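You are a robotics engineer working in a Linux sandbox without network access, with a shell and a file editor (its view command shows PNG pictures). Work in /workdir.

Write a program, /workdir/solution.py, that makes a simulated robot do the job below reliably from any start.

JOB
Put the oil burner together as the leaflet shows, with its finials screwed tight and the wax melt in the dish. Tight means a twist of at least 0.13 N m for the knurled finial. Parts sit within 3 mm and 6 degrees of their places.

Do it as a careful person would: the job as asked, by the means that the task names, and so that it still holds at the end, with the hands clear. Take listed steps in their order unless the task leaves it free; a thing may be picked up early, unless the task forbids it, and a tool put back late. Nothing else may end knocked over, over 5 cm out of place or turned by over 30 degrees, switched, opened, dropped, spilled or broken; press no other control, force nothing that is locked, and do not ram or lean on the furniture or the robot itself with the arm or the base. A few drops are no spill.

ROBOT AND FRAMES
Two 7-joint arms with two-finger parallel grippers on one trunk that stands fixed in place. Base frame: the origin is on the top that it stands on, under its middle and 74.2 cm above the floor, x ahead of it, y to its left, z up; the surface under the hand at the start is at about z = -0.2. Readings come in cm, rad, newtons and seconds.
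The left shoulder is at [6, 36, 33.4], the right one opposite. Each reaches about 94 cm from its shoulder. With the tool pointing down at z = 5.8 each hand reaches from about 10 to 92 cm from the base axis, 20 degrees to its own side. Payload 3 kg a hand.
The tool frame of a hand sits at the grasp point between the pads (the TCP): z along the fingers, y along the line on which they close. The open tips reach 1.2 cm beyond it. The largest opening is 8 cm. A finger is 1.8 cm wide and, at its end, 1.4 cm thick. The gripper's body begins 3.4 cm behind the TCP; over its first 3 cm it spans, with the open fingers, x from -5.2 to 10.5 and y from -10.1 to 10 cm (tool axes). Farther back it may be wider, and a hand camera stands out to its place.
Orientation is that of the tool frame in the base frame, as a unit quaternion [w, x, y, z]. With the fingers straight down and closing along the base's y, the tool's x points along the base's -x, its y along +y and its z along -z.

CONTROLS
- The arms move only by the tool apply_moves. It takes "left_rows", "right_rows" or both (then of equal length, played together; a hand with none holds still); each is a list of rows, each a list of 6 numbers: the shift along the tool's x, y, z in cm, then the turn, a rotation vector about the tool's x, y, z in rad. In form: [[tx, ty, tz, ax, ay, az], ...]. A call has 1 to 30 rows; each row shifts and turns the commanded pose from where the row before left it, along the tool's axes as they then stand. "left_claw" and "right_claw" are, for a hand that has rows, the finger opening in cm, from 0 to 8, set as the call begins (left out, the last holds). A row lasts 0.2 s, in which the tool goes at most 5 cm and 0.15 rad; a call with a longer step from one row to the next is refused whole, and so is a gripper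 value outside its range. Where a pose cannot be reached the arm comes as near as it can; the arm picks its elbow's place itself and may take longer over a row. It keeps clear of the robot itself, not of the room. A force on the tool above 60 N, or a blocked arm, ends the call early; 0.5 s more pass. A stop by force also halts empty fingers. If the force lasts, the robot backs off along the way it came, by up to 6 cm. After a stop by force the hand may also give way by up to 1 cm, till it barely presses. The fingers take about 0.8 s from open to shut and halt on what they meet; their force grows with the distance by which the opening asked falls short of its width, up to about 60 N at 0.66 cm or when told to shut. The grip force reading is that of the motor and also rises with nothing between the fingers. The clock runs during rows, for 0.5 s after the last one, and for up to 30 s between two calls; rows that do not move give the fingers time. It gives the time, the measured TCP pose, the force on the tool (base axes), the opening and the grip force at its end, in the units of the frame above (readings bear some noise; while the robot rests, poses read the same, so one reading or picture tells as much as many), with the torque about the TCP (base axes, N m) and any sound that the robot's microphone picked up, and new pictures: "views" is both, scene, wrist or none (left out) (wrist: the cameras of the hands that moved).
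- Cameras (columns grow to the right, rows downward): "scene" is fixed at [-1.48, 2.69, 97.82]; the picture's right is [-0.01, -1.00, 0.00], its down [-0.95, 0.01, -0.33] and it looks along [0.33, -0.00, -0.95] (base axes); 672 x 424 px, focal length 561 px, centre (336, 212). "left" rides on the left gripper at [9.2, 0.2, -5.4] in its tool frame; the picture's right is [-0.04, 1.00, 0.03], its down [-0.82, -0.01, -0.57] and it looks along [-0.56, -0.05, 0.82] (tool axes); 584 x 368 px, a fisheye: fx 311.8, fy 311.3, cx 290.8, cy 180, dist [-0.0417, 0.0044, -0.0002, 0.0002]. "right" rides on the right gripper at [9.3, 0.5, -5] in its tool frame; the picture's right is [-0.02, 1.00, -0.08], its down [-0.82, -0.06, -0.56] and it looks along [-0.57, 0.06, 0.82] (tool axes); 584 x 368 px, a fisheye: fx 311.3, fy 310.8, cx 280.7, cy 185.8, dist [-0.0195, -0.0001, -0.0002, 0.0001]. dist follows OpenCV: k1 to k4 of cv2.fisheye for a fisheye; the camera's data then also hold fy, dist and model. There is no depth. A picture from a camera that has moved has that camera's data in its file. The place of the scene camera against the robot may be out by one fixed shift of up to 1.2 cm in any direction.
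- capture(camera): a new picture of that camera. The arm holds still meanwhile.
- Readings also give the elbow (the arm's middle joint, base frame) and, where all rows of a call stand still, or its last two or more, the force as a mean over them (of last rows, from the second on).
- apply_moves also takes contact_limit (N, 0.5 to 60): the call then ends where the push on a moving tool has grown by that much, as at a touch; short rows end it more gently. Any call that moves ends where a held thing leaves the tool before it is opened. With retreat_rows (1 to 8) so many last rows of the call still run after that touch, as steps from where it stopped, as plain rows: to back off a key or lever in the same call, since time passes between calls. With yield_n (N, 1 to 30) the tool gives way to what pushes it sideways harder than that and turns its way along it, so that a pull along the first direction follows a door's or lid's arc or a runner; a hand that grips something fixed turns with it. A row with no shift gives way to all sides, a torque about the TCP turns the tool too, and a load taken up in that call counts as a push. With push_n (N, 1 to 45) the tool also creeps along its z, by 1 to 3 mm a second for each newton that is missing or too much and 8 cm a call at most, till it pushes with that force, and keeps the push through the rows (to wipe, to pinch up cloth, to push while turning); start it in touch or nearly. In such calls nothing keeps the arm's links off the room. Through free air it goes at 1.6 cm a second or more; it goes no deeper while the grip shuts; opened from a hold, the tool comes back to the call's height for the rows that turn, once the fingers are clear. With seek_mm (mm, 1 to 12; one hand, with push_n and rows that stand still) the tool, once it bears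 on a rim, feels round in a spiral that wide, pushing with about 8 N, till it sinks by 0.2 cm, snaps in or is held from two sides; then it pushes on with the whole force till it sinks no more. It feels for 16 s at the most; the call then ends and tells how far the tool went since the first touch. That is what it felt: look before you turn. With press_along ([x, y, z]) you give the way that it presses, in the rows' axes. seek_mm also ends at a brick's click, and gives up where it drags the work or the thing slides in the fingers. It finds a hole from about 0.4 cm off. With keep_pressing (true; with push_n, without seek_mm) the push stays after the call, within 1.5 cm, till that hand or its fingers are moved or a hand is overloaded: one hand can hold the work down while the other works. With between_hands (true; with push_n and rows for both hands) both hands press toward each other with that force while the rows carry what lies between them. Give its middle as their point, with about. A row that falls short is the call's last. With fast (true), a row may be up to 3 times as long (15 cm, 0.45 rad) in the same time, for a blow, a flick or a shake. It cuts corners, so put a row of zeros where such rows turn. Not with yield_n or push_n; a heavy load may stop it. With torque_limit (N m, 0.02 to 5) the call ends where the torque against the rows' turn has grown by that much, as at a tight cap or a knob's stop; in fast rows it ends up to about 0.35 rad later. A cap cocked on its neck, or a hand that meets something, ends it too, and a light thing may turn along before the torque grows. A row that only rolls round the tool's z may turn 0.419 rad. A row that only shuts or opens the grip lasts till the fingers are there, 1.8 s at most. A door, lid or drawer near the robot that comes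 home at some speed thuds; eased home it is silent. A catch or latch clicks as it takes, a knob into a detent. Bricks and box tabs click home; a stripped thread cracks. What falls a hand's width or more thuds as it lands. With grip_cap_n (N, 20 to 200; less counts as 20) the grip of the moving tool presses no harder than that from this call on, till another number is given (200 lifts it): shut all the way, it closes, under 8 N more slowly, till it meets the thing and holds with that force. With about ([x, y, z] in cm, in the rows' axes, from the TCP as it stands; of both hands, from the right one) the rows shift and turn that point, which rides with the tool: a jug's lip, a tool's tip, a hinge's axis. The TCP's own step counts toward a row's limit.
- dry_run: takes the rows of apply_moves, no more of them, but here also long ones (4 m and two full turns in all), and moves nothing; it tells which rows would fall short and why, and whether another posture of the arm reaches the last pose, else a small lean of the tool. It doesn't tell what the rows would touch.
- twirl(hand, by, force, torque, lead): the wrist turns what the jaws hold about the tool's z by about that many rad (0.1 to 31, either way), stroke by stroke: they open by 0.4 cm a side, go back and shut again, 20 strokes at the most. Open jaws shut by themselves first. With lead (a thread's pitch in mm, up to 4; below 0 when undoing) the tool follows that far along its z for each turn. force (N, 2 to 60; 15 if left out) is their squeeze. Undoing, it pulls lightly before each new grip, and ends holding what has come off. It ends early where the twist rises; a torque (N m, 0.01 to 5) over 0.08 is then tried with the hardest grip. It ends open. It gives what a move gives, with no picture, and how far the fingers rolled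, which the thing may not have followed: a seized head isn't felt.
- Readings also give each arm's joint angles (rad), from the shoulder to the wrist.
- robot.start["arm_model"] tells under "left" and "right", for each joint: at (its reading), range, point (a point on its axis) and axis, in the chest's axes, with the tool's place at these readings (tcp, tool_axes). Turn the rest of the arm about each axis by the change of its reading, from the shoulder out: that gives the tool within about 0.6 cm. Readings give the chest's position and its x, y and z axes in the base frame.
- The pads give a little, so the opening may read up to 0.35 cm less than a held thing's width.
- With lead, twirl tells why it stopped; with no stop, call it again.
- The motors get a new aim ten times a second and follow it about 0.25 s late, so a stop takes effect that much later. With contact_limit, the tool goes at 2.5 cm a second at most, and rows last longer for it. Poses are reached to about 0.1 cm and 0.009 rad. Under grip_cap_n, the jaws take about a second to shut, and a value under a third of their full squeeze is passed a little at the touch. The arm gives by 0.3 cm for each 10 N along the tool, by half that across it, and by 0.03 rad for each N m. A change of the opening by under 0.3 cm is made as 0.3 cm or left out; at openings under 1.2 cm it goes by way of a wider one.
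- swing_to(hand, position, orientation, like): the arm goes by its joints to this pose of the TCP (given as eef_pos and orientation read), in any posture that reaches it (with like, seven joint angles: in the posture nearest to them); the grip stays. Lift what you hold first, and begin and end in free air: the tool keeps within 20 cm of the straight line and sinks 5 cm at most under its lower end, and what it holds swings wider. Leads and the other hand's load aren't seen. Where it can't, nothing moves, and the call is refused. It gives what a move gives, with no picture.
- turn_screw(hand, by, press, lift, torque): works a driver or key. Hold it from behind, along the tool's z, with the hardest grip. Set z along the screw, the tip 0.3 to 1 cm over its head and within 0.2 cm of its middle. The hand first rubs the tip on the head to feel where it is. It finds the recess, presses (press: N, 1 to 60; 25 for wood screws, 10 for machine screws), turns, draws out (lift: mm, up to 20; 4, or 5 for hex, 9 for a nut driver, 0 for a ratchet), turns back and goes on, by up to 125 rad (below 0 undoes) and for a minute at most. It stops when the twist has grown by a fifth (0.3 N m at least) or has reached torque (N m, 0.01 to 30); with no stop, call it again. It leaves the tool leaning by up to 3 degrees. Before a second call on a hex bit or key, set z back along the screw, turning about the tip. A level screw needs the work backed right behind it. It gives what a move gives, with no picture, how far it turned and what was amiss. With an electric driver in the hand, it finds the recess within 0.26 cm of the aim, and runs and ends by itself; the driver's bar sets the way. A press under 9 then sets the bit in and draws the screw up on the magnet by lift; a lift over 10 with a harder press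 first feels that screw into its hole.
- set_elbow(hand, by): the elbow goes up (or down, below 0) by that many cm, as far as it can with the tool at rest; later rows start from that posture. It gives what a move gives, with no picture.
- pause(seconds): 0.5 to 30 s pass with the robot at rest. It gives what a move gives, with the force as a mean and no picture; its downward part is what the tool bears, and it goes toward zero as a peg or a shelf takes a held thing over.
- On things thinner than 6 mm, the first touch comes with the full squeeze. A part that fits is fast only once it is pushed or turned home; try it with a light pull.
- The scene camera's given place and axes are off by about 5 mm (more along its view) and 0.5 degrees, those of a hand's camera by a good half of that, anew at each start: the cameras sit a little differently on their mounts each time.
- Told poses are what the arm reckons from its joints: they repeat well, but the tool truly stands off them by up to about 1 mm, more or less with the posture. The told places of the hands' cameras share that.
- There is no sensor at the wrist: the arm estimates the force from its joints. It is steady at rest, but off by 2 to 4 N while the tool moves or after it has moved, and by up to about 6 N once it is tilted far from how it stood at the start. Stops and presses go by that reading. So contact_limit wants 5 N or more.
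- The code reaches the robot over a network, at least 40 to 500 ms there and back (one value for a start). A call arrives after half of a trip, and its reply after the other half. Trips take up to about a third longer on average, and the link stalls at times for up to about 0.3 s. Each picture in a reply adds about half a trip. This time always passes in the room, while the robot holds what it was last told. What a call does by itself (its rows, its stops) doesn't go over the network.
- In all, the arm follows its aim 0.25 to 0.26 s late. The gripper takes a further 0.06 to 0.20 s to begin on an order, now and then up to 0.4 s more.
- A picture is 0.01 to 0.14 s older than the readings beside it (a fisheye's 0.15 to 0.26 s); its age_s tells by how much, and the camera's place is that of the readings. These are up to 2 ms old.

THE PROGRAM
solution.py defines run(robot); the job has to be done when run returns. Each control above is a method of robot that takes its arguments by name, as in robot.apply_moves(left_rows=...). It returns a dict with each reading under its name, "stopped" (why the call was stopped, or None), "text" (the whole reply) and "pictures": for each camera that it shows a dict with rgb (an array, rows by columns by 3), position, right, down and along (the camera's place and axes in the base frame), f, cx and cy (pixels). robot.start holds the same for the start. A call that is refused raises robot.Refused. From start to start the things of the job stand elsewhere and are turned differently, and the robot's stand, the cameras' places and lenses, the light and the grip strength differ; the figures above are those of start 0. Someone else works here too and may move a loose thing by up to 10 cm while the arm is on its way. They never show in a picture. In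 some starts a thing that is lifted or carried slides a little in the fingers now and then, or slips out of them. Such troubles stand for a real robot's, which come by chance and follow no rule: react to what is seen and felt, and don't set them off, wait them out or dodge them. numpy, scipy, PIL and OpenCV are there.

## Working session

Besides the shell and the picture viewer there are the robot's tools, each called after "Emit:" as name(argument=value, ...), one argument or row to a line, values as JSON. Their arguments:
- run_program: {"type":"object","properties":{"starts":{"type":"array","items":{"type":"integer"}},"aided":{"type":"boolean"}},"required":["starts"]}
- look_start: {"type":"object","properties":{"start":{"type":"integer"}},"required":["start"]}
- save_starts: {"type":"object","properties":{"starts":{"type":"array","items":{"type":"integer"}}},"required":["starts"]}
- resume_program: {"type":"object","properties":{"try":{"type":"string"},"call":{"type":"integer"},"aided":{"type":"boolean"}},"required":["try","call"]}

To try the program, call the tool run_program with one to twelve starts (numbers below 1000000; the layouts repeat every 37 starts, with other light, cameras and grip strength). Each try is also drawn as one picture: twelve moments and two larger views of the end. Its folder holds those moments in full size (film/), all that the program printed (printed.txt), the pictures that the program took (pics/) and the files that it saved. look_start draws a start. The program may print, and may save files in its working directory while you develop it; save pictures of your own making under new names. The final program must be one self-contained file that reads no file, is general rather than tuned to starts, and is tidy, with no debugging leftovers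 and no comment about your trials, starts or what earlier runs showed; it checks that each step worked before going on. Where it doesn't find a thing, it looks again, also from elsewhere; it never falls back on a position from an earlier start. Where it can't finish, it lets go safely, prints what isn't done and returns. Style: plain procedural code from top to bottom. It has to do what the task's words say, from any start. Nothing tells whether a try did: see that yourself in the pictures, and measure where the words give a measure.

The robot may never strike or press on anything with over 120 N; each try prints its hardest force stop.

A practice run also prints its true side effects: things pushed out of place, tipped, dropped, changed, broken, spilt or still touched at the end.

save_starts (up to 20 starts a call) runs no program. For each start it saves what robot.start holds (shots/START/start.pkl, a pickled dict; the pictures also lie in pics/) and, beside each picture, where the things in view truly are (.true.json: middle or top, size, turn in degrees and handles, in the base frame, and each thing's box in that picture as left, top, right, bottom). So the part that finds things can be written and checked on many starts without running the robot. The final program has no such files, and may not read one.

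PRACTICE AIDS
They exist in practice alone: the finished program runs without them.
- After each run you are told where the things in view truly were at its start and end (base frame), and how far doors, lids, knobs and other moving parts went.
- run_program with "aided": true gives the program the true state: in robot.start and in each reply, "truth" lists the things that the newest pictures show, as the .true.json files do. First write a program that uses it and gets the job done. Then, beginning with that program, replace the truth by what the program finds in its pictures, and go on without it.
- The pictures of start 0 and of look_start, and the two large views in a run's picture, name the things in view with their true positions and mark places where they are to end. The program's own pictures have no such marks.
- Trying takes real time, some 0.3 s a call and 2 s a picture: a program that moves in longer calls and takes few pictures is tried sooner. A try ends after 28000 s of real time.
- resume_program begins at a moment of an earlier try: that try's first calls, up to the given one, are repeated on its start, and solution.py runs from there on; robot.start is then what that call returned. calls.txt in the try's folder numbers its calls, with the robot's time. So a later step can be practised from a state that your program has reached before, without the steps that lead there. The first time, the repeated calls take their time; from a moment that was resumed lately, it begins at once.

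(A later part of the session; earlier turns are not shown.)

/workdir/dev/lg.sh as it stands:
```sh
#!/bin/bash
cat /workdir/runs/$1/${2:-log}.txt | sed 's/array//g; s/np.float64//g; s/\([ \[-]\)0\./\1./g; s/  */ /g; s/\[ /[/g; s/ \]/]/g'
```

```bash
cd /workdir; cat src/j_task.py
```

```text
# ---------------------------------------------------------------- getting to know the table

def clear_the_stage(job):
    """Lift both hands over everything, and park the left arm out of the way."""
    (park_p,), (park_R,) = forward(job.arms["left"], LEFT_PARK)[:2]
    p, R = pose(job, "left")
    rows = rows_through([(p, R), (np.r_[p[:2], 38], R), (park_p, park_R)])
    noted(job, job.robot.apply_moves(left_rows=np.array(rows).tolist()))
    with suppress(job.robot.Refused):
        swing(job, "left", park_p, park_R, LEFT_PARK)
    p, R = pose(job)
    slide(job, np.r_[p[:2], 38], R)


def survey(job):
    """Pictures of the whole table, each time from other places than the time before."""
    views = []
    for x, y, yaw in SURVEYS[job.surveys % len(SURVEYS)]:
        stop = np.array([x, y, 34.0]), down(yaw, 25)
        if job.room is None:
            follow(job, path_through(job, [stop]))
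        else:
            travel(job, *stop)
        if job.now["right_finger_gap"] < 7.5:
            set_gap(job, 8)
        views.append(look(job))
    job.surveys += 1
    return views


def find_base(job):
    """Find the base, measure it and the camera's mount from close by, and take stock of the parts."""
    views = []
    while job.base is None:
        if job.surveys >= len(SURVEYS):
            raise Setback("the work board is not to be seen")
        views += survey(job)
        job.white = median_tint(views, grid(np.arange(7, 14), np.arange(-20, 21), 0))
        job.base = find_board(views, job.white)
    cloth = to_world(job.base, grid(np.arange(-7, 14), np.r_[-27:-9, 9:27], -PLATE_THICK))
    job.green = median_tint(views, cloth) - job.white
    job.eye = views[0].told_eye
    for stops in ([], [(0, 25), (60, -15), (120, 20), (180, 0), (-40, -5)]):
        for yaw, pitch in stops:
            travel(job, *plan_look(job, job.base.p + 3 * Z, line_of_sight(yaw, 32 - pitch), 20))
            views.append(look(job))
        job.base, job.mount = calibrate([aimed(view, np.zeros(6)) for view in views], job.base)
        views = [masked(aimed(view, job.mount)) for view in views]
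        take_stock(job, views)
    if edge_share(views, job.base) < 0.5:
        raise Setback("the burner's base is not to be made out")


def is_new(job, part, but=None):
    """Whether this sighting is good, and of something other than the parts that are known."""
    points = to_world(part, np.outer([0.2, 0.5, 0.8], part.height * Z))
    return part.rating > SURE and all(outside_by(other, points).min() > 0.2
                                      for other in job.loose + job.fitted if other is not but)


def take_stock(job, views):
    """Find the loose parts, and map what else stands on the table."""
    job.leaflet = find_leaflet(job, [view for view in views if view.eye[2] > 35])
    cells, filled = find_clutter(job, views)
    tall = cells[filled & (cells[..., 2] > 12)]
    job.loose = []
    for name in sorted(KINDS, key=lambda name: (name == "shield", -KINDS[name].radius)):
        tinted = [coloured(job, view, name) for view in views]
        for fallen in (False, True):
            for part in search(job, tinted, name, *TABLE_AREA, fallen) if missing(job, name) else []:
                middle = middle_of(part)
                on_clutter = name == "shield" and part.rating < 0.55 and (flat(tall - middle) < 2).any()
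                if missing(job, name) and not on_clutter:
                    part = refine(job, tinted, part.rest, True)
                    job.loose += [part] if is_new(job, part) else []
    job.room = np.vstack([robot_balls(job), leaflet_balls(job.leaflet)])
    job.clutter = clutter_surface(cells, filled, job.loose)


def missing(job, name):
    return KINDS[name].count - sum(part.name == name for part in job.loose + job.fitted)


def past(view, parts):
    """The view without the pixels that these parts cover."""
    clear = view.clear.copy()
    for part in parts:
        cv2.fillConvexPoly(clear, cv2.convexHull(trace(view, part)[1].astype(np.int32)), 0)
    return changed(view, clear=clear)


def follow_base(job, views):
    """Move the base, and all that is on the board, to where these views show it, if they show it well."""
    views, old = [past(view, job.fitted) for view in views], job.base
    if sum(sample(view.clear, trace(view, old)[1]).sum() for view in views) < 18:
        return
    span, fits = (0, -0.5, 0.5, -1, 1), []
    for shift in grid(span, span, 0).reshape(-1, 3):
        fit, _ = fit_edges(views, changed(old, p=old.p + shift), [0.1, 0.1, 0, 0, 0, 0.01, 0], (7, 4, 2, 2))
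        fits.append(changed(fit, edges=edge_share(views, fit) - 0.12 * flat(fit.p - old.p)))
        if fits[0].edges > 0.8:
            break
    base = max(fits, key=lambda fit: fit.edges)
    if base.edges > (0.55 if flat(base.p - old.p) < 0.2 else 0.72):
        on_board = [part for part in job.loose if part.p[2] > old.p[2] - (PLATE_THICK + 0.3) * old.scale]
        for part in job.fitted + on_board:
            part.p = to_world(base, to_local(old, part.p))
        job.base = base


# ---------------------------------------------------------------- picking up

def sight(job, view, part):
    """The part as this view shows it, where it was or else nearby; None if it is gone."""
    still, _ = fit_edges([view], snap_to_colour([view], part, 0.45), [0.2, 0.2, 0, 0, 0, 0.1, 0], (5, 3, 2))
    still = rated([view], still)
    if still.rating > 0.55:
        return still
    middle = middle_of(part)
    for fallen in (False, True):
        for found in search(job, [view], part.name, middle - 12, middle + 12, fallen):
            if found.rating > still.rating + 0.1 and is_new(job, found, but=part):
                return found
    return still if is_new(job, still, but=part) else None


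def close_in(job, part):
    """Look at the part from two sides, ending right over it; gives the grasp that fits what is seen last."""
    views, like = [], None
    for _ in range(7):
        for job.berth in BERTHS:
            grasp = plan_grasp(job, part, like)
            if grasp is not None:
                break
        if grasp is not None and len(views) > 1 and miss(job, *grasp.poses[-1]) < 1:
            return grasp
        if grasp is not None and views:
            travel(job, *grasp.poses[-1])
            like = grasp.poses[-1][1]
        else:
            yaw = yaw_of(pose(job)[1] if grasp is None else grasp.poses[0][1])
            side = 60 if yaw_of(pose(job)[1]) >= yaw else -60
            travel(job, *plan_look(job, middle_of(part), line_of_sight(yaw + side, 35)))
        if abs(job.now["right_finger_gap"] - opening_for(part)) > 0.3:
            set_gap(job, opening_for(part))
        view = coloured(job, look(job), part.name)
        seen = sight(job, view, part)
        if seen is None:
            job.loose = [other for other in job.loose if other is not part]
            raise Setback(f"the {part.name} is no longer where it was")
        shift = flat(middle_of(seen) - middle_of(part))
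        views = (views if shift < 0.5 else []) + [view]
        fits = [refine(job, views, at_rest(guess), True) for guess in ([seen, part] if 0.1 < shift < 0.5 else [seen])]
        vars(part).update(vars(max(fits, key=lambda fit: fit.rating)))
    raise Setback(f"there is no grasp of the {part.name}")


def draw_back(job):
    """Take the hand out of the work: straight up over the burner, elsewhere back along its fingers."""
    p, R = job.aim
    if flat(p - job.base.p) < 7:
        hangs = 2 if job.held is None else job.held.p[2] + 1.5
        goal = np.r_[p[:2], max(p[2], to_world(job.base, ROD_HEIGHT * Z)[2] + 1.5 + hangs)]
        return slide(job, goal, R, 0.5, contact_limit=20)
    return slide(job, p - 5 * R[:, 2], R) if p[2] < floor_height(job, p) + 9 else None


def take_hold(job, part, grasp):
    p, R = grasp.poses[0]
    if falls_short(job, rows_through([job.aim, (p, R)], 2)):
        raise Setback(f"the arm does not reach the {part.name} this way")
    settle(job, p - (part.height - part.hold + 1) * R[:, 2], R, 0.5, contact_limit=8)
    settle(job, p, R, 0.25, within=0.45, contact_limit=8)
    held = in_hand(grasp.part, *pose(job))
    set_gap(job, 0)
    if not holds(job, part):
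        raise Setback(f"the fingers missed the {part.name}")
    job.loose = [other for other in job.loose if other is not part]
    job.held = changed(held, p=held.p - to_world(held, held.hold * Z) * Y)


def square_up(job):
    """Slide a ring that only the fingertips hold square onto its rails, where the fingers get down beside them.

    Gives whether it did so and let go of the ring.
    """
    ring = in_world(job.held, *job.aim)
    _, aside, above = to_local(job.base, ring.p) - [0, RAILS_ASIDE, RAIL_HEIGHT - PLATE_THICK]
    skew = (turn_of(job.base.R.T @ ring.R)[2] + np.pi / 6) % (np.pi / 3) - np.pi / 6
    if job.held.p[2] < PAD_TIP - 0.15 or abs(above) > 0.3 or abs(aside) + abs(skew) < 0.15:
        return False
    R = spin(Z, -skew) @ job.aim[1]
    slide(job, ring.p - aside * job.base.R[:, 1] - R @ job.held.p, R, 0.3, contact_limit=8)
    ring = let_go(job, HOVER)
    job.loose.append(changed(ring, rest=ring))
    return True


def easiest(job, name):
    """The loose part of this kind with the best grasp."""
    parts = [part for part in job.loose if part.name == name]
    if len(parts) > 1:
        parts.sort(key=lambda part: getattr(plan_grasp(job, part), "cost", np.inf))
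    return parts[0]


# ---------------------------------------------------------------- putting down

def check_grip(job):
    """See how the part sits in the fingers by now; gives the view past it."""
    view, held = coloured(job, look(job), job.held.name), job.held
    own = changed(view, eye=(view.eye - view.p) @ view.R, axes=view.axes @ view.R)
    spread = [0.2, 0.03, 0.2, 0, 0.1, 0.1 * (held.name == "ring"), 0]
    touch, middle = to_world(held, held.hold * Z), middle_of(held)
    fits = []
    for aside, slid, swung in grid((0, -0.5, 0.5), (0, -0.4, 0.4, 0.8, 1.2), (0, -0.2, 0.2)).reshape(-1, 3):
        R = spin(Y, swung)
        guess = changed(held, p=touch + R @ (held.p - touch) + [aside, 0, slid], R=R @ held.R)
        fits.append(rated([own], fit_edges([own], guess, spread, (8, 5, 3, 2))[0]))
        if fits[0].edges > 0.7 and fits[0].colour > 0.4:
            break
    fit = max(fits, key=lambda fit: fit.edges + fit.colour / 4 - np.linalg.norm(middle_of(fit) - middle) / 5)
    # One picture tells little of a shift along its line of sight.
    has_slid = np.linalg.norm(np.cross(middle_of(fit) - middle, unit(middle - own.eye))) > 0.15
    if fit.edges > 0.3 and (has_slid or held.name in ("ring", "column")):
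        job.held = fit
    return past(view, [in_world(job.held, view.p, view.R)])


def lower(job, height, mouth):
    """Lower the tool by feel to this height, slowly at the height mouth; gives by how much it stays above.

    A part that only rubs is sent on for as long as it gets any farther.
    """
    above = np.inf
    for limit in (6, 7, 8, 9, 10):
        for goal, stride in ((max(mouth - 0.6, height + 0.6), 0.12), (height + 0.6, 0.3), (height - 0.5, 0.12)):
            p, R = job.aim
            if p[2] > goal + 0.3 and slide(job, np.r_[p[:2], goal], R, stride, contact_limit=limit):
                break
        before, above = above, pose(job)[0][2] - height
        if above < HOME_WITHIN or above > before - 0.15:
            break
    return above


def let_go(job, rise):
    """Open the fingers and lift the hand by so much; gives the part where it was left."""
    p, R = job.aim
    held, job.held = job.held, None
    set_gap(job, 2 * held.radius * held.scale + 0.6)
    slide(job, p + 2 * Z, R, 0.7)
    slide(job, p + rise * Z, R)
    return in_world(held, p, R)


def set_aside(job):
    """Put the held part on a free spot of the board, upright if the grasp allows, to take it again from there."""
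    tips_at = np.degrees(np.arctan2(2 * job.held.radius, job.held.height))
    leans = [lean for lean in range(-35, 36, 5) if abs(lean) < 0.85 * tips_at] + [-90, 90, -120, 120, 180]
    release = plan_release(job, free_spots(job, job.held), leans)
    travel(job, *release.poses[1])
    check_grip(job)
    p, R = plan_release(job, [release.seat], leans, like=release.poses[0][1]).poses[0]
    slide(job, p + Z, R, 0.5, contact_limit=8)
    lower(job, p[2], p[2])
    part = let_go(job, 4)
    if tilt(part.R) < 45:
        part = changed(part, p=release.seat.p, R=part.R if part.name == "ring" else np.eye(3))
    else:
        job.failed.append((p, R))
    job.loose.append(changed(part, rest=part))


def seat_of(job, step):
    """The step's part as it stands when it is home."""
    name, rod, _, home = step
    place = np.zeros(3) if rod is None else ROD_CIRCLE * around(3)[rod]
    return changed(make_part(name, to_world(job.base, place + home * Z), job.base.R, job.base.scale), cost=0.0)


def feel_round(job):
    """Press down lightly and feel round in a spiral; gives whether the part was caught before that ran out."""
    began = job.now["clock"]
    play(job, [np.zeros(6)] * 2, push_n=8, seek_mm=3, press_along=(-job.aim[1][2]).tolist())
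    return job.now["clock"] - began < 14


def put_home(job, step):
    """Bring the held part over its seat, lower it by feel and let go of it."""
    name, _, meets, home = step
    scale = job.base.scale
    over = (ROD_HEIGHT + (3 if name in ("dish", "melt") else 1.8) - home) * scale
    mouth = (meets - home) * scale
    short = THREAD * (name == "finial")

    def release_pose(like):
        return plan_release(job, [seat_of(job, step)], like=like).poses[0]

    p, R = release_pose(None)
    travel(job, p + over * Z, R)
    for _ in range(3):
        follow_base(job, [check_grip(job)])
        p, R = release_pose(R)
        if pose(job)[0][2] > p[2] + mouth + 4:
            settle(job, p + over * Z, R)
            settle(job, p + (mouth + 1) * Z, R, 0.5, contact_limit=8)
            check_grip(job)
            p, R = release_pose(R)
        settle(job, p + (mouth + 0.35) * Z, R, 0.4, contact_limit=8)
        above, on_thread = lower(job, p[2] + short, p[2] + mouth), False
        if above > HOME_WITHIN:
            # The part may be home and only have slid in the fingers.
            check_grip(job)
            p, R = release_pose(R)
            above = pose(job)[0][2] - p[2] - short
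        if above > (mouth - 0.3 if name in ("column", "ring") else HOME_WITHIN):
            on_thread = feel_round(job) and name == "finial"
            above = lower(job, p[2] + short, p[2] + mouth)
        if (abs(above) < HOME_WITHIN or on_thread) and flat(pose(job)[0] - p) < 0.7:
            let_go(job, max(over, HOVER))
            return
        slide(job, np.r_[job.aim[0][:2], p[2] + mouth + 1.2], R, 0.7)
    raise Setback(f"the {name} does not go home")


def see_seat(job, step, proud=0.0):
    """The step's part as it is seen at or about its seat, or None. Seated, it stands at most this proud of home."""
    views = []
    for again in range(3):
        seat = seat_of(job, step)
        view = None if again else look(job)
        if again or np.linalg.norm(pixels(view, middle_of(seat)) - view.centre) > 100 or view.eye[2] > 32:
            yaw = yaw_of(pose(job)[1])
            travel(job, *plan_look(job, middle_of(seat), line_of_sight(yaw + (60 if yaw < 100 else -120), 30)))
            view = look(job)
        views.append(coloured(job, view, seat.name))
        follow_base(job, views)
        seat = seat_of(job, step)
        guess = changed(seat, p=seat.p + 0.7 * proud * Z)
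        fit = rated(views, fit_edges(views, guess, [0.06, 0.06, 0.3] + [0.03] * 3 + [0], (5, 3, 2, 2))[0])
        off = middle_of(fit) - middle_of(seat)
        if fit.edges > 0.4 and np.linalg.norm(off - np.clip(off[2], 0, proud) * Z) < HOME_WITHIN and tilt(fit.R) < 5:
            return changed(seat, seated=True, seen=fit)
    guesses = [snap_to_colour(views, changed(seat, p=seat.p + up * Z), 1.5) for up in (0, 0.5, 1.0)]
    fit = max((refine(job, views, guess, True) for guess in guesses), key=lambda fit: fit.rating)
    return changed(fit, seated=False) if fit.rating > SURE else None


def roll_to(job, angle, **options):
    """Roll the wrist to this joint angle, following the thread; gives the angle that it went."""
    before = job.now["right_joint angles"][6]
    count = int(abs(angle - before) / 0.4) + 1
    play(job, [np.array([0, 0, LEAD / (2 * np.pi), 0, 0, 1]) * (angle - before) / count] * count, **options)
    return job.now["right_joint angles"][6] - before


def tighten(job, p, torque, by):
    """Twirl the finial between the open fingers, which stand at p; gives whether its twist rose to this torque."""
    roll_to(job, job.arms["right"].range[6, 0] + 1.85)
    settle(job, p, down(yaw_of(pose(job)[1])))
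    set_gap(job, job.now["right_finger_gap"], force=200)
    reply = noted(job, job.robot.twirl(hand="right", by=by, force=40, torque=torque, lead=10 * LEAD))
    return "rose to the torque" in reply["text"]


def screw_down(job, step):
    """Run the finial down its rod in long strokes of the wrist with a light grip, then tighten it."""
    width = 2 * KINDS["finial"].radius * job.base.scale
    first, last = job.arms["right"].range[6] + [0.35, -0.35]
    p, R = seat_of(job, step).p + (PAD_TIP + 0.4) * Z, down(yaw_of(pose(job)[1]))
    travel(job, p + 3 * Z, R)
    set_gap(job, width + 0.9)
    settle(job, p, R, 0.4, contact_limit=8)
    turned = 0.0
    for _ in range(12):
        roll_to(job, first)
        settle(job, p, down(yaw_of(pose(job)[1])))
        set_gap(job, 0, force=20)
        if abs(job.now["right_finger_gap"] - width) > 0.4:
            raise Setback("the finial is not on its rod")
        stroke = roll_to(job, last, torque_limit=0.35)
        turned += stroke
        set_gap(job, width + 0.9)
        if stroke < 1 or turned > 2 * np.pi * THREAD * job.base.scale / LEAD:
            break
    for twist in TWISTS:
        if tighten(job, p, twist, 4):
            tighten(job, p, twist + 0.05, 0.6)
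            slide(job, p + HOVER * Z, job.aim[1], 1.5)
            return
    raise Setback("the finial does not come tight")


# ---------------------------------------------------------------- the job

def back_out(job):
    """After a setback: draw the hand back, and set down what it still holds."""
    if job.held is None and job.now["right_finger_force"] > 5:
        set_gap(job, job.now["right_finger_gap"] + 0.9)
    draw_back(job)
    if job.held is not None:
        set_aside(job)


def fetch(job, name):
    """Take a part of this kind; gives whether the hand now holds it in a way that suits its seat."""
    if missing(job, name) and job.next is None:
        take_stock(job, survey(job))
        return False
    part, job.next = job.next or easiest(job, name), None
    grasp = close_in(job, part)
    take_hold(job, part, grasp)
    if name == "ring" and square_up(job):
        return False
    if slide(job, job.aim[0] + 1.5 * Z, job.aim[1], 0.5, contact_limit=15) or draw_back(job):
        raise Setback(f"the {name} does not come free")
    if not grasp.direct:
        set_aside(job)
        job.next = job.loose[-1]
    return grasp.direct


def try_step(job, step):
    """One go at a step; gives whether its part is home."""
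    name = step[0]
    if not job.carried:
        job.carried = fetch(job, name)
        if not job.carried:
            return False
        put_home(job, step)
    part = see_seat(job, step, THREAD * (name == "finial")) if missing(job, name) else None
    if name == "finial" and part is not None and part.seated:
        screw_down(job, step)
        part = see_seat(job, step)
        if part is None or not part.seated:
            raise Setback("the finial is not down on the ring")
    job.carried = False
    if part is None:
        return False
    (job.fitted if part.seated else job.loose).append(part)
    job.next = None if part.seated else part
    return part.seated


def do_step(job, step):
    job.failed, job.berth, set_back = [], BERTHS[0], False
    for _ in range(20):
        try:
            if set_back:
                back_out(job)
            set_back = False
            if try_step(job, step):
                return
        except (Setback, job.robot.Refused) as trouble:
            print(f"{step[0]}: {trouble}")
            job.failed.append(job.chosen)
            set_back = True
    raise Setback(f"the {step[0]} could not be fitted")


def leave(job):
    """End with empty fingers, well over the work."""
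    try:
        back_out(job)
    except (Setback, job.robot.Refused) as trouble:
        print(trouble)
    if job.held is not None:
        lower(job, floor_height(job, pose(job)[0]), 0)
        let_go(job, HOVER)
    slide(job, *raised(job, *pose(job), 28))


def run(robot):
    job = Record(robot=robot, now={}, arms={hand: load_arm(robot.start, hand) for hand in ("left", "right")},
                 mount=np.zeros(6), surveys=0, base=None, room=None, loose=[], fitted=[], held=None,
                 next=None, carried=False, failed=[], berth=BERTHS[0])
    noted(job, robot.start)
    try:
        clear_the_stage(job)
        find_base(job)
        for step in STEPS:
            do_step(job, step)
            job.base.bare = False
    except (Setback, robot.Refused) as trouble:
        print(f"Stopped: {trouble}. Not done: " + ", ".join(step[0] for step in STEPS[len(job.fitted):]))
    if job.room is not None:
        leave(job)
```

```bash
cd /workdir; cat src/a_head.py src/h_move.py src/i_plan.py
```

```text
"""Put the oil burner together with the right arm and its hand camera.

Lengths are in cm and, unless a name says otherwise, in the base frame.
A part's own frame sits in the middle of its foot, with z along its axis.
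"""
from contextlib import suppress
from types import SimpleNamespace as Record

import cv2
import numpy as np
from scipy import ndimage
from scipy.optimize import least_squares
from scipy.spatial.transform import Rotation

X, Y, Z = np.eye(3)

# Nominal sizes; the common scale of the kit is measured on its base.
BOARD_HALF, BOARD_THICK, BOARD_AHEAD = np.array([12.5, 29.8]), 0.85, 3.37
PLATE_HALF, PLATE_THICK = 6.0, 1.5
GALLERY_RADIUS, GALLERY_HEIGHT, GALLERY_WIRE = 2.77, 0.35, 0.2
ROD_CIRCLE, ROD_RADIUS, ROD_HEIGHT = 4.53, 0.27, 8.56
LUG_RADIUS, HOLE_RADIUS, FERRULE = 1.06, 0.385, 0.58
RAIL_HEIGHT, RAILS_ASIDE, RAILS_APART = 1.0, 19.2, 6.0
LEAFLET_HALF, LEAFLET_HEIGHT, LEAFLET_LEAN, LEAFLET_PLAN = 21.0, 26.5, np.radians(27), -12.7

# The hand in the tool frame: palm, back block, camera, camera stalk and flange.
PAD_TIP, WRIST_BEHIND = 1.2, 21.0
HAND_BODY = [[(-1.85, -10.1, -10), (1.85, 10.1, -3.4)], [(-5.3, -1.8, -10), (-1.8, 1.8, -4.6)],
             [(7, -2.4, -11), (10.8, 2.6, -6)], [(0, -1.6, -12), (9, 1.6, -9.2)], [(-5, -5, -17), (5, 5, -10)]]
BOX_POINTS = np.array([(x, y, z) for x in (-1, 1) for y in (-1, 0, 1) for z in (-1, 1)])
GRIP_FORCE = 25
HOVER = 6.5
BERTHS = (2.5, 1.7, 0.9)  # how far to keep from other things; the smaller ones only where a part is hemmed in

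# A part's body is a cylinder of this radius from low to high; top and bore are the radii of its upper rim.
# The pads take it at the height hold. Its colour lies about hue, from the saturation vivid on.
FIELDS = "radius top bore low high height hold hue vivid count".split()
KINDS = {name: Record(**dict(zip(FIELDS, values))) for name, values in {
    "cup":       (2.10, 2.09, 1.89, 0.95, 1.70, 1.70, 1.40, -70, 0.50, 1),
    "tea light": (1.78, 1.77, 0.00, 0.00, 1.60, 1.60, 1.50, 14, 0.22, 1),
    "shield":    (2.53, 2.53, 2.27, 0.00, 5.30, 5.30, 4.10, None, 0.20, 1),
    "column":    (0.74, 0.77, 0.32, 0.00, 7.20, 7.20, 5.70, (-10, -42, -70), 0.30, 3),
    "ring":      (3.62, 3.62, 2.38, 0.00, 0.40, 0.40, 0.05, -72, 0.45, 1),
    "finial":    (0.98, 0.88, 0.00, 0.00, 1.20, 2.13, 0.90, -70, 0.55, 3),
    "dish":      (2.78, 2.77, 2.47, 0.85, 2.03, 2.03, 1.60, 172, 0.25, 1),
    "melt":      (1.51, 1.39, 0.00, 0.00, 1.77, 1.77, 1.55, 61, 0.35, 1),
}.items()}

# Pitches of the hand, in degrees, with which each part can be set on its seat. Between the rods the hand
# has to lean a little toward the camera's side.
PITCHES = {"cup": [-10], "tea light": [-10], "shield": [-10], "column": range(-30, 31, 5), "ring": [0],
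           "finial": range(-20, 21, 5), "dish": [-10, 0], "melt": [-10, 0, 10]}

# The leaflet's steps: the part, its rod (None in the middle), and the heights over the plate at which its
# foot first meets something and at which it is home.
STEPS = ([("cup", None, 0.55, 0.0), ("tea light", None, 1.7, 1.1), ("shield", None, 2.7, 0.0)]
         + [("column", rod, ROD_HEIGHT, 0.0) for rod in range(3)] + [("ring", None, ROD_HEIGHT, 7.2)]
         + [("finial", rod, ROD_HEIGHT, 7.6) for rod in range(3)]
         + [("dish", None, 7.6, 6.95), ("melt", None, 9.0, 8.1)])
HOME_WITHIN = 0.25
THREAD, LEAD = 0.5, 0.1  # how far a finial runs down its rod, in all and in one turn
TWISTS = (0.27, 0.27, 0.27, 0.22, 0.22, 0.18)  # N m, all over what the job asks for; the later ones for pads that slip

SURE = 0.42  # the rating from which a sighting counts
TABLE_AREA = (3, -56), (60, 50)
LEFT_PARK = [0.44, -0.3, -1.15, 2.1, -0.28, 1.2, 0.0]  # joint angles
SURVEYS = [[(47, -10, 0), (47, -38, 0), (27, -38, 0), (27, -10, 0), (27, 20, 0), (47, 20, 0)],
           [(38, 22, 20), (22, 4, 40), (26, -20, 40), (36, -42, -30), (46, -26, -20), (42, 4, -20)]]


class Setback(Exception):
    """A step went wrong and has to be taken up afresh."""


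# ---------------------------------------------------------------- moving

def pose(job, hand="right"):
    w, x, y, z = job.now[hand + "_orientation"]
    return np.array(job.now[hand + "_eef_pos"], float), Rotation.from_quat([x, y, z, w]).as_matrix()


def noted(job, reply):
    job.now = {**job.now, **reply}
    job.aim = pose(job)
    return reply


def play(job, rows, **options):
    """Run the rows; gives why they were stopped, or None."""
    for first in range(0, len(rows), 30):
        batch = np.array(rows[first:first + 30], float)
        p, R = job.aim
        for row in batch:
            p, R = p + R @ row[:3], R @ turn(row[3:])
        stopped = noted(job, job.robot.apply_moves(right_rows=batch.tolist(), **options))["stopped"]
        if not stopped and miss(job, p, R) < 0.25:
            # Rows count from the commanded pose, round which the measured one scatters from move to move.
            (now_p, now_R), share = pose(job), 0.3 * batch.any()
            job.aim = p + share * (now_p - p), R @ turn(share * turn_of(R.T @ now_R))
        if job.held is not None and ("left the tool" in str(stopped) or not holds(job, job.held)):
            name, job.held = job.held.name, None
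            raise Setback(f"the {name} slipped out of the fingers")
        if stopped:
            return stopped
    return None


def falls_short(job, rows):
    return "fall short" in job.robot.dry_run(right_rows=np.array(rows[:30]).tolist())["text"]


def swing(job, hand, p, R, joints):
    x, y, z, w = Rotation.from_matrix(R).as_quat().tolist()
    noted(job, job.robot.swing_to(hand=hand, position=p.tolist(), orientation=[w, x, y, z], like=joints))


def holds(job, part):
    return -0.6 < job.now["right_finger_gap"] - 2 * part.radius * part.scale < 0.6


def set_gap(job, gap, force=GRIP_FORCE):
    play(job, [np.zeros(6)], right_claw=float(min(gap, 8)), grip_cap_n=force)


def rows_through(poses, stride=4.5):
    """Rows along straight lines from each of these poses to the next."""
    rows = []
    for (p, R), (end_p, end_R) in zip(poses, poses[1:]):
        vector = turn_of(R.T @ end_R)
        count = int(max(np.linalg.norm(end_p - p) / stride, np.linalg.norm(vector) / 0.14)) + 1
        rows += [np.r_[(end_p - p) @ R @ turn(vector * i / count), vector] / count for i in range(count)]
    return rows


def slide(job, p, R, stride=2.0, **options):
    """Move the tool along a straight line; gives why it was stopped, or None."""
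    return play(job, rows_through([job.aim, (p, R)], stride), **options)


def miss(job, p, R):
    """How far the tool is from this pose, a turn counted as it shows 5 cm from the grasp point."""
    now_p, now_R = pose(job)
    return max(np.linalg.norm(now_p - p), 5 * np.linalg.norm(turn_of(now_R.T @ R)))


def settle(job, p, R, stride=2.0, within=0.25, **options):
    """Go to a pose close by, as exactly as the joints allow."""
    for _ in range(3):
        stopped = slide(job, p, R, stride, **options)
        if miss(job, p, R) < 0.1:
            return
        stride = min(stride, 0.15)
    if miss(job, p, R) > within:
        raise Setback("the hand met something on its way" if stopped else "the arm did not reach its pose")


def sweep(arm, joints, end_joints):
    """Joint angles and tool poses, a row apart, on the straight way through joint space."""
    path = np.linspace(joints, end_joints, 200)
    places, axes = forward(arm, path)[:2]
    turns = np.linalg.norm(turn_of(axes[:-1].transpose(0, 2, 1) @ axes[1:]), axis=1)
    effort = np.cumsum(np.maximum(np.linalg.norm(np.diff(places, axis=0), axis=1) / 4, turns / 0.12))
    marks = np.linspace(0, effort[-1], int(effort[-1]) + 2)[1:-1]
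    return [(path[i], places[i], axes[i]) for i in np.searchsorted(effort, marks) + 1]


def path_through(job, stops):
    """The way through these poses, or None if one of them is out of reach. Steep legs of it are straight."""
    arm, joints, path = job.arms["right"], job.now["right_joint angles"], []
    here_p, here_R = pose(job)
    unrolled = posture(arm, here_p, here_R @ spin(Z, -joints[6]))
    if unrolled is not None:
        joints = np.r_[unrolled[:6], unrolled[6] + joints[6]]
    for p, R in stops:
        end_joints = posture(arm, p, R)
        if end_joints is None:
            return None
        if flat(p - here_p) < abs(p[2] - here_p[2]) and np.linalg.norm(R - here_R) < 0.2:
            path += list(zip(np.linspace(joints, end_joints, 6), np.linspace(here_p, p, 6), [R] * 6))[1:-1]
        else:
            path += sweep(arm, joints, end_joints)
        path.append((end_joints, p, R))
        joints, here_p, here_R = path[-1]
    return path


def rows_along(job, path):
    return rows_through([job.aim] + [(p, R) for _, p, R in path])


def follow(job, path):
    if play(job, rows_along(job, path)):
        raise Setback("the arm was stopped on its way")


def raised(job, p, R, height):
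    """The pose drawn back up to this height, and out from the shoulder to where the arm reaches it at ease."""
    arm = job.arms["right"]
    back = unit(Z - R[:, 2])
    p = p + back * max(height - p[2], 0) / back[2]
    for place in p + np.outer(range(0, 25, 3), unit((p - arm.point[0]) * [1, 1, 0])):
        joints = posture(arm, place, R)
        if joints is not None and joints[3] < 2.97:
            return place, R
    return p, R


def clear_path(job, p, R):
    """The lowest way to this pose that keeps clear of everything known."""
    here, gap = pose(job), job.now["right_finger_gap"]
    near = obstacles(job, (here[0] + p) / 2, flat(here[0] - p) / 2 + 35)
    ends = min(clearance(job, near, *here, gap, job.held), clearance(job, near, p, R, gap, job.held),
               arm_clearance(job, near, job.now["right_joint angles"]))
    best, most = None, min(0.5, ends - 0.5)
    for height in (0, 16, 21, 27, 35, 42):
        stops = [raised(job, *end, height) for end in (here, (p, R)) if end[0][2] < height - 1]
        path = path_through(job, stops + [(p, R)])
        if path is None:
            continue
        room = min([clearance(job, near, *step[1:], gap, job.held) for step in path]
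                   + [arm_clearance(job, near, [step[0] for step in path])])
        if room > most and falls_short(job, rows_along(job, path)):
            room = min(room - 2, 0.6)
        if room > most + (0 if best is None else 0.3):
            best, most = path, room
        if best is not None and most > min(2.5, ends - 0.3):
            break
    if best is None:
        raise Setback("there is no clear way for the arm")
    return best


def travel(job, p, R):
    path = clear_path(job, p, R)
    follow(job, path)
    elbows = forward(job.arms["right"], [path[-1][0], job.now["right_joint angles"]])[2][:, 3, 2]
    if elbows[0] > elbows[1] + 1.5:
        noted(job, job.robot.set_elbow(hand="right", by=float(elbows[0] - elbows[1])))
    if miss(job, p, R) > 0.8:
        swing(job, "right", p, R, path[-1][0].tolist())
    if miss(job, p, R) > 0.8:
        raise Setback("the arm did not reach its pose")


def look(job):
    """A picture from the hand camera, taken at rest."""
    play(job, [np.zeros(6)], views="wrist")
    view = make_view(job.now["pictures"]["right"], *pose(job), job.now["right_finger_gap"])
    return masked(aimed(view, job.mount))


# ---------------------------------------------------------------- choosing poses

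def failures(job, p, R):
    """How often a pose like this one has led to a setback in the present step."""
    return sum(np.linalg.norm(p - place) < 2.5 and np.linalg.norm(R - axes) < 0.7 for place, axes in job.failed)


def cheapest(job, choices, near, gap, wanted=1.5, least=0.15):
    """Of choices with a cost and poses, the best that the arm reaches with room round the hand, or None."""
    arm, best = job.arms["right"], None
    for choice in sorted(choices, key=lambda choice: choice.cost):
        if best is not None and choice.cost >= best.cost:
            break
        room = wanted
        for p, R in choice.poses:
            room = min(room, clearance(job, near, p, R, gap)) if room >= least else room
        if room < least or (best is not None and choice.cost + 3 * (wanted - room) ** 2 >= best.cost):
            continue
        postures = [posture(arm, *choice.poses[end]) for end in {0, len(choice.poses) - 1}]
        if any(joints is None for joints in postures) or np.ptp(postures, axis=0)[6] > 2:
            continue
        room = min(room, arm_clearance(job, near, postures))
        cost = (choice.cost + 3 * (wanted - room) ** 2 + strain(postures).max() + 4 * failures(job, *choice.poses[0])
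                + 0.1 * np.abs(postures[0] - job.now["right_joint angles"]).max())
        if room >= least and (best is None or cost < best.cost):
            best = changed(choice, cost=cost, room=room)
            job.chosen = best.poses[0]
    return best


def plan_look(job, target, sight, distance=17.0):
    """A free pose from which the camera sees the target about along this line of sight."""
    ray = unit(np.array([-0.53, 0, 0.85]))
    choices = []
    for yaw, pitch, back in grid(range(0, 360, 15), range(-20, 60, 10), (0, 4, 9, 16)).reshape(-1, 3):
        R = down(yaw, pitch)
        p = target - R @ (job.eye + (distance + back) * ray)
        choices.append(Record(poses=[(p, R)], cost=4 * np.linalg.norm(R @ ray - sight) + abs(pitch) / 60 + back / 8))
    best = cheapest(job, choices, obstacles(job, target, 45), job.now["right_finger_gap"], 2.5, 1.8)
    if best is None:
        raise Setback("there is no room to look")
    return best.poses[0]


def line_of_sight(yaw, slant):
    return heading(np.radians(yaw)) * np.sin(np.radians(slant)) - Z * np.cos(np.radians(slant))


def opening_for(part):
    return min(2 * part.radius * part.scale + (1.2 if part.radius < 1 else 1.6), 8)


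def tip_lift(job, part, p, R):
    """How far a tool at this part has to rise for its fingertips and its back block to clear the floor."""
    spans = np.outer([-1, 1], [part.radius, opening_for(part) / 2 + 1.45]).ravel()
    lowest = p + np.vstack([grid([-0.9, 0.9], spans, PAD_TIP).reshape(-1, 3), [-5.3, 0, -4.55]]) @ R.T
    return max((floor_height(job, lowest, 0.3) + 0.15 - lowest[:, 2]).max(), 0)


def grasp_pose(job, part, yaw, pitch):
    """The tool pose that has the pads on the part, and how far it is raised to clear what is below; or None."""
    R = part.R @ down(yaw, pitch)
    touch = part.hold * Z
    if part.name == "ring":
        touch = touch + 0.2 * heading(np.radians(yaw)) * np.cos(3 * np.radians(yaw))
    toward_corner = np.clip(-0.57 * R[2, 0], -0.4, 0.4) * (tilt(part.R) < 45)
    p = to_world(part, touch) - R @ [toward_corner, 0, 0.7]
    lift = tip_lift(job, part, p, R)
    if part.name == "ring" and clearance(job, board_balls(job.base), p, R, 2 * part.radius * part.scale) < -0.05:
        lift = max(lift, 0.55)
    return (p + lift * Z, R, lift) if lift < (0.7 if part.name == "ring" else 0.45) else None


def in_hand(part, p, R):
    """The part's pose in the frame of a tool at this pose."""
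    return changed(part, p=(part.p - p) @ R, R=R.T @ part.R)


def in_world(held, p, R):
    return changed(held, p=p + R @ held.p, R=R @ held.R)


def grasp_choices(job, part, step):
    """The grasps of the part, this many degrees apart; from a direct one it can go straight to its seat."""
    yaws, pitches = range(0, 360, step), range(-180, 180, step)
    if part.name == "ring":
        yaws, pitches = range(0, 360, 60), [0]
    choices = []
    for yaw, pitch in grid(yaws, pitches).reshape(-1, 2):
        grasp = grasp_pose(job, part, yaw, pitch) if abs(abs(pitch) - tilt(part.R)) < 61 else None
        if grasp is None or tilt(-grasp[1]) > 61:
            continue
        p, R, lift = grasp
        direct = pitch in PITCHES[part.name] and tilt(part.R) < 5
        # The share of the hand's pitch range that it takes to stand the part upright.
        needed = max(pitch / 45, -pitch / 30)
        cost = 3 * (not direct) + 25 * lift ** 2 + (tilt(-R) / 35) ** 2
        cost += min(max(needed ** 2, needed ** 3), 8 + needed)
        poses = [(p - back * R[:, 2], R) for back in (0, 2, 4, HOVER)]
        choices.append(Record(poses=poses, cost=cost, direct=direct, part=part))
    return choices


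def plan_grasp(job, part, like=None, step=10):
    """The best grasp of the part, with tool axes like these if given, or None."""
    choices = grasp_choices(job, part, step)
    if part.name == "finial" and tilt(part.R) > 15:
        # A finial is about as long as it is wide, so it can be moved into the open as if it stood upright.
        upright = changed(part, p=middle_of(part) - part.height / 2 * Z, R=np.eye(3))
        choices += [changed(choice, cost=choice.cost + 16, direct=False)
                    for choice in grasp_choices(job, upright, step)]
    for choice in [] if like is None else choices:
        choice.cost += 3 * np.linalg.norm(turn_of(like.T @ choice.poses[0][1]))
    best = cheapest(job, choices, obstacles(job, part.p, 40, but=part), opening_for(part))
    return plan_grasp(job, part, like, 5) if best is None and step > 5 else best


def plan_release(job, seats, leans=(0,), like=None):
    """The best tool pose that has the held part on one of these seats, leaning by one of these degrees."""
    held = job.held
    if held.name == "ring":
        # The ring pivots between the pads and levels itself as it lands.
        held = turned_about_middle(held, np.cross(Z, held.R[:, 2]))
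    else:
        side = unit(Y - held.R[1, 2] * held.R[:, 2])
        held = changed(held, R=np.c_[np.cross(side, held.R[:, 2]), side, held.R[:, 2]])
    choices = []
    for yaw, lean in np.radians(grid(range(0, 360, 120 if held.name == "ring" else 10), leans).reshape(-1, 2)):
        R = job.base.R @ spin(Z, yaw) @ spin(Y, lean) @ held.R.T
        foot = held.scale * (held.radius * abs(np.sin(lean)) + held.high * max(-np.cos(lean), 0))
        cost = 50 * lean ** 2 + (0 if like is None else 5 * np.linalg.norm(turn_of(like.T @ R)))
        for seat in seats if tilt(-R) < 65 else []:
            p = seat.p + foot * Z - R @ held.p
            lift = tip_lift(job, held, p, R)
            poses = [(p + (lift + up) * Z, R) for up in (0, 4)]
            choices.append(Record(poses=poses, cost=seat.cost + cost + 10 * lift, seat=seat))
    near = obstacles(job, seats[0].p, 60)
    near = near[(near[:, 2] > seats[0].p[2] + held.hold - 0.6) | (flat(near[:, :3] - job.base.p) > 7)]
    best = cheapest(job, choices, near, 2 * held.radius * held.scale + 0.6, least=0.05)
    if best is None:
        raise Setback(f"there is no room to put the {held.name} down")
    return best


def free_spots(job, part):
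    """Places on the board where this part can stand with room round it, the best first."""
    half = BOARD_HALF - part.radius - 2
    local = grid(BOARD_AHEAD + np.linspace(-half[0], half[0], 7), np.linspace(-half[1], half[1], 19), -PLATE_THICK)
    points = to_world(job.base, local[np.abs(local[..., :2]).max(-1) > PLATE_HALF + 3 + part.radius])
    near = obstacles(job, job.base.p, 45)
    near = near[near[:, 2] - near[:, 3] < 10]
    room = (flat(points[:, None] - near[:, :3]) - near[:, 3]).min(1) - part.radius
    reach = flat(points - job.arms["right"].point[0])
    cost = 100 * (room < 2) + np.maximum(5 - room, 0) + 2 * np.maximum(36 - reach, 0) + np.abs(reach - 44) / 10
    return [Record(p=points[i], R=job.base.R, cost=cost[i]) for i in np.argsort(cost)[:6]]
```

```bash
cd /workdir; cat dev/hooks.py | cut -c1-220; cd dev; ./lg.sh 026_start31 | tail -22 | cut -c1-250
```

```text
# ---- DEV HOOKS
import pickle, time, traceback
np.set_printoptions(precision=2, suppress=True, linewidth=200)
_LOG, _TXT, _J = [], [], [None]
_NAMES = {'cup': 'candle cup', 'tea light': 'tea light', 'shield': 'wind shield', 'ring': 'dish ring', 'column': 'wooden column', 'dish': 'ceramic dish', 'melt': 'wax melt', 'finial': 'finial'}
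def _say(*a):
    _TXT.append(f"{_J[0].now['clock']:.0f} " + ' '.join(f'{x:.2f}' if isinstance(x, (float, np.floating)) else str(x) for x in a))
def _err(part):
    T = [t for t in _J[0].now.get('truth') or [] if _NAMES[part.name] in t['name']]
    m = middle_of(part); s = f"{part.name}{m} t{tilt(part.R):.0f} c{getattr(part,'colour',0):.2f} e{getattr(part,'edges',0):.2f}"
    if not T: return s
    t = min(T, key=lambda t: np.linalg.norm(m - t['centre'])); return s + f" err{m - t['centre']} T{t['tilt']}"
def _wrap(name, after):
    f = globals()[name]
    def g(job, *a, **k):
        _J[0] = job; before = dict(vars(job))
        try: r = f(job, *a, **k)
        except Setback as e:
            if not getattr(e, 'said', 0): _say('SETBACK', name, e); e.said = 1
            raise
        after(job, r, before, *a, **k); return r
    globals()[name] = g
def _plain(x): return {k: v for k, v in vars(x).items() if k not in ('outline', 'rest', 'seen')} if x is not None else None
def _look(job, v, b):
    c = dict(job.now['pictures']['right']); c['rgb'] = cv2.imencode('.png', c['rgb'])[1]
    c.update(p=v.p, R=v.R, gap=v.gap, truth=job.now.get('truth'), mount=job.mount, base=_plain(job.base), held=_plain(job.held), clock=job.now['clock'],
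             room=job.room, clutter=getattr(job,"clutter",None), white=getattr(job, 'white', None), green=getattr(job, 'green', None), q=job.now['right_joint angles'], ql=job.now['left_joint angles'],
             tag=[f.name for f in traceback.extract_stack() if f.name not in ('g', '_look')][-1], loose=[_plain(p) for p in job.loose], fitted=[_plain(p) for p in job.fitted])
    _LOG.append(c)
def _world(job, h):
    p, R = pose(job); return changed(h, p=p + R @ h.p, R=R @ h.R)
def _play(job, r, b, rows, hand='right', **k):
    t = job.now['text']
    if r or 'out of reach' in t or 'heard' in t or 'seek_mm' in k:
        _say('  stop', pose(job)[0], job.now['right_wrist_force'], list(k), [l[:110] for l in t.split('\n') if not l.startswith(('left_', 'right_', 'chest', 'clock', 'right joints', 'left joints', 'stops so', 'stopped in
_wrap('look', _look); _wrap('play', _play)
_wrap('take_stock', lambda job, r, b, v: _say('stock #%d' % len(_LOG), job.base.p, job.base.scale, job.mount, *['\n     ' + _err(p) for p in job.loose]))
_wrap('sight', lambda job, r, b, v, p: _say('  sight #%d' % (len(_LOG) - 1), r and _err(r)))
_wrap('close_in', lambda job, r, b, p: _say('GRASP', _err(p), 'direct', r.direct, 'room', r.room, 'tilt', tilt(-r.poses[0][1]), 'cost', r.cost))
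_wrap('square_up', lambda job, r, b: _say('  square', r, b['held'].p))
_wrap('take_hold', lambda job, r, b, p, g: _say('  held', job.now['right_finger_gap'], _err(_world(job, job.held))))
_wrap('check_grip', lambda job, r, b: _say('  grip #%d' % (len(_LOG) - 1), job.held.p - b['held'].p, np.degrees(turn_of(job.held.R @ b['held'].R.T)), _err(_world(job, job.held))))
_wrap('follow_base', lambda job, r, b, v: _say('  base', job.base is not b['base'], job.base.p - b['base'].p, edge_share([past(x, job.fitted) for x in v], job.base)))
_wrap('lower', lambda job, r, b, *a: _say('  lower', r))
_wrap('see_seat', lambda job, r, b, s, *a: _say('SEAT #%d' % (len(_LOG) - 1), r and (r.seated, getattr(r,'seen',r).p - seat_of(job, s).p, _err(getattr(r,'seen',r)))))
_wrap('set_aside', lambda job, r, b: _say('ASIDE', _err(job.loose[-1])))
_wrap('screw_down', lambda job, r, b, s: _say('SCREWED'))
_wrap('falls_short', lambda job, r, b, rows: r and _say('  SHORT', job.robot.dry_run(right_rows=np.array(rows[:30]).tolist())['text'][20:170]))
_wrap('travel', lambda job, r, b, p, R: None)
_wrap('back_out', lambda job, r, b: None)
_wrap('try_step', lambda job, r, b, s: None)
_TR = []
class _Proxy:
    def __init__(self, r): self._r = r
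    def __getattr__(self, n):
        f = getattr(self._r, n)
        if n in ('start', 'Refused'): return f
        def g(**k):
            r = f(**k); rows = np.array(k.get('right_rows') or [[0] * 6])
            who = [x.name for x in traceback.extract_stack() if x.name not in ('g', 'play', 'slide')][-2:]
            if 'right_eef_pos' in r:
                _TR.append(f"{len(_TR) + 1} {r['clock']:.1f} {'/'.join(who)} {n if n != 'apply_moves' else ''} {len(rows)}{rows.sum(0)} { {a: b for a, b in k.items() if 'rows' not in a} } p{np.array(r['right_eef_pos'])} 
                    + str([l[:160] for l in r['text'].split('\n') if not l.startswith(('left_', 'right_', 'chest', 'clock', 'right joints', 'left joints', 'stops so', 'stopped in'))]) + (' STOP ' + str(r['stopped'])[:70]
            return r
        return g
_print, _SAID = print, set()
def print(t):
    if str(t) not in _SAID: _print(t)
    _SAID.add(str(t))
_run = run
def run(robot):
    try: _run(_Proxy(robot))
    except Exception: _say(traceback.format_exc()); _print('EXC', traceback.format_exc()[-150:])
    finally:
        open('trace.txt', 'w').write('\n'.join(_TR) + '\n'); open('log.txt', 'w').write('\n'.join(_TXT) + '\n')
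        _print('fitted', len(_J[0].fitted), 'clock', _J[0].now['clock'], 'cpu', round(time.process_time()))
        pickle.dump(_LOG, open('log.pkl', 'wb'))
1081 grip #65 [. . .] [. . .] dish[28.15 .8 14.54] t0 c0.73 e0.80 err[-.05 -.1 .14] T0
1081 base True [.06 .49 .] .81
1087 grip #66 [. . .] [. . .] dish[28.05 1.21 11.44] t0 c0.73 e0.80 err[-.05 -.09 .04] T0
1092 stop [28.1 1.31 11.73] [-.9, 2.2, .1] ['contact_limit'] []
1094 stop [28.12 1.32 11.73] [-1.7, 1.1, 2.4] ['contact_limit'] []
1094 lower .67
1094 grip #67 [. . .] [. . .] dish[28.09 1.26 10.45] t0 c0.73 e0.80 err[-.01 -.14 .05] T2
1106 stop [28.1 .94 11.05] [1.1, 2.3, .3] ['push_n', 'seek_mm', 'press_along'] ['the right tool went since the first touch: [-.06, -.44, -.67]']
1108 stop [28.12 .99 11.05] [.8, 1.9, .8] ['contact_limit'] []
1108 lower -.01
1113 base True [.03 .49 .] .84
1113 SEAT #68 (True, ([-.01, .03, -.12]), 'dish[28.07 1.74 9.65] t1 c0.09 e0.44 err[-.03 .74 -.05] T0')
1119 sight #69 melt[37.25 -9.88 1.02] t0 c0.88 e0.88 err[-.05 -.08 .02] T0
1123 sight #70 melt[37.27 -9.92 1.02] t0 c0.87 e0.88 err[-.03 -.12 .02] T0
1123 GRASP melt[37.26 -9.91 1.02] t0 c0.93 e0.86 err[-.04 -.11 .02] T0 direct True room 1.50 tilt .00 cost .24
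1131 held 2.79 melt[37.31 -9.9 .96] t0 c0.93 e0.86 err[.01 -.1 -.04] T0
1138 grip #71 [. . .] [. . .] melt[28.09 1.68 14.33] t0 c0.93 e0.86 err[-.01 -.02 .03] T0
1138 base True [. -.02 .] .69
1145 stop [28.15 1.66 12.1] [.0, 1.4, 4.0] ['contact_limit'] []
1145 lower -.12
1150 base True [-.02 -.02 .] .67
1150 SEAT #72 (True, ([.04, -.02, .01]), 'melt[28.12 1.64 10.82] t1 c0.81 e0.81 err[.02 -.06 .12] T0')
```

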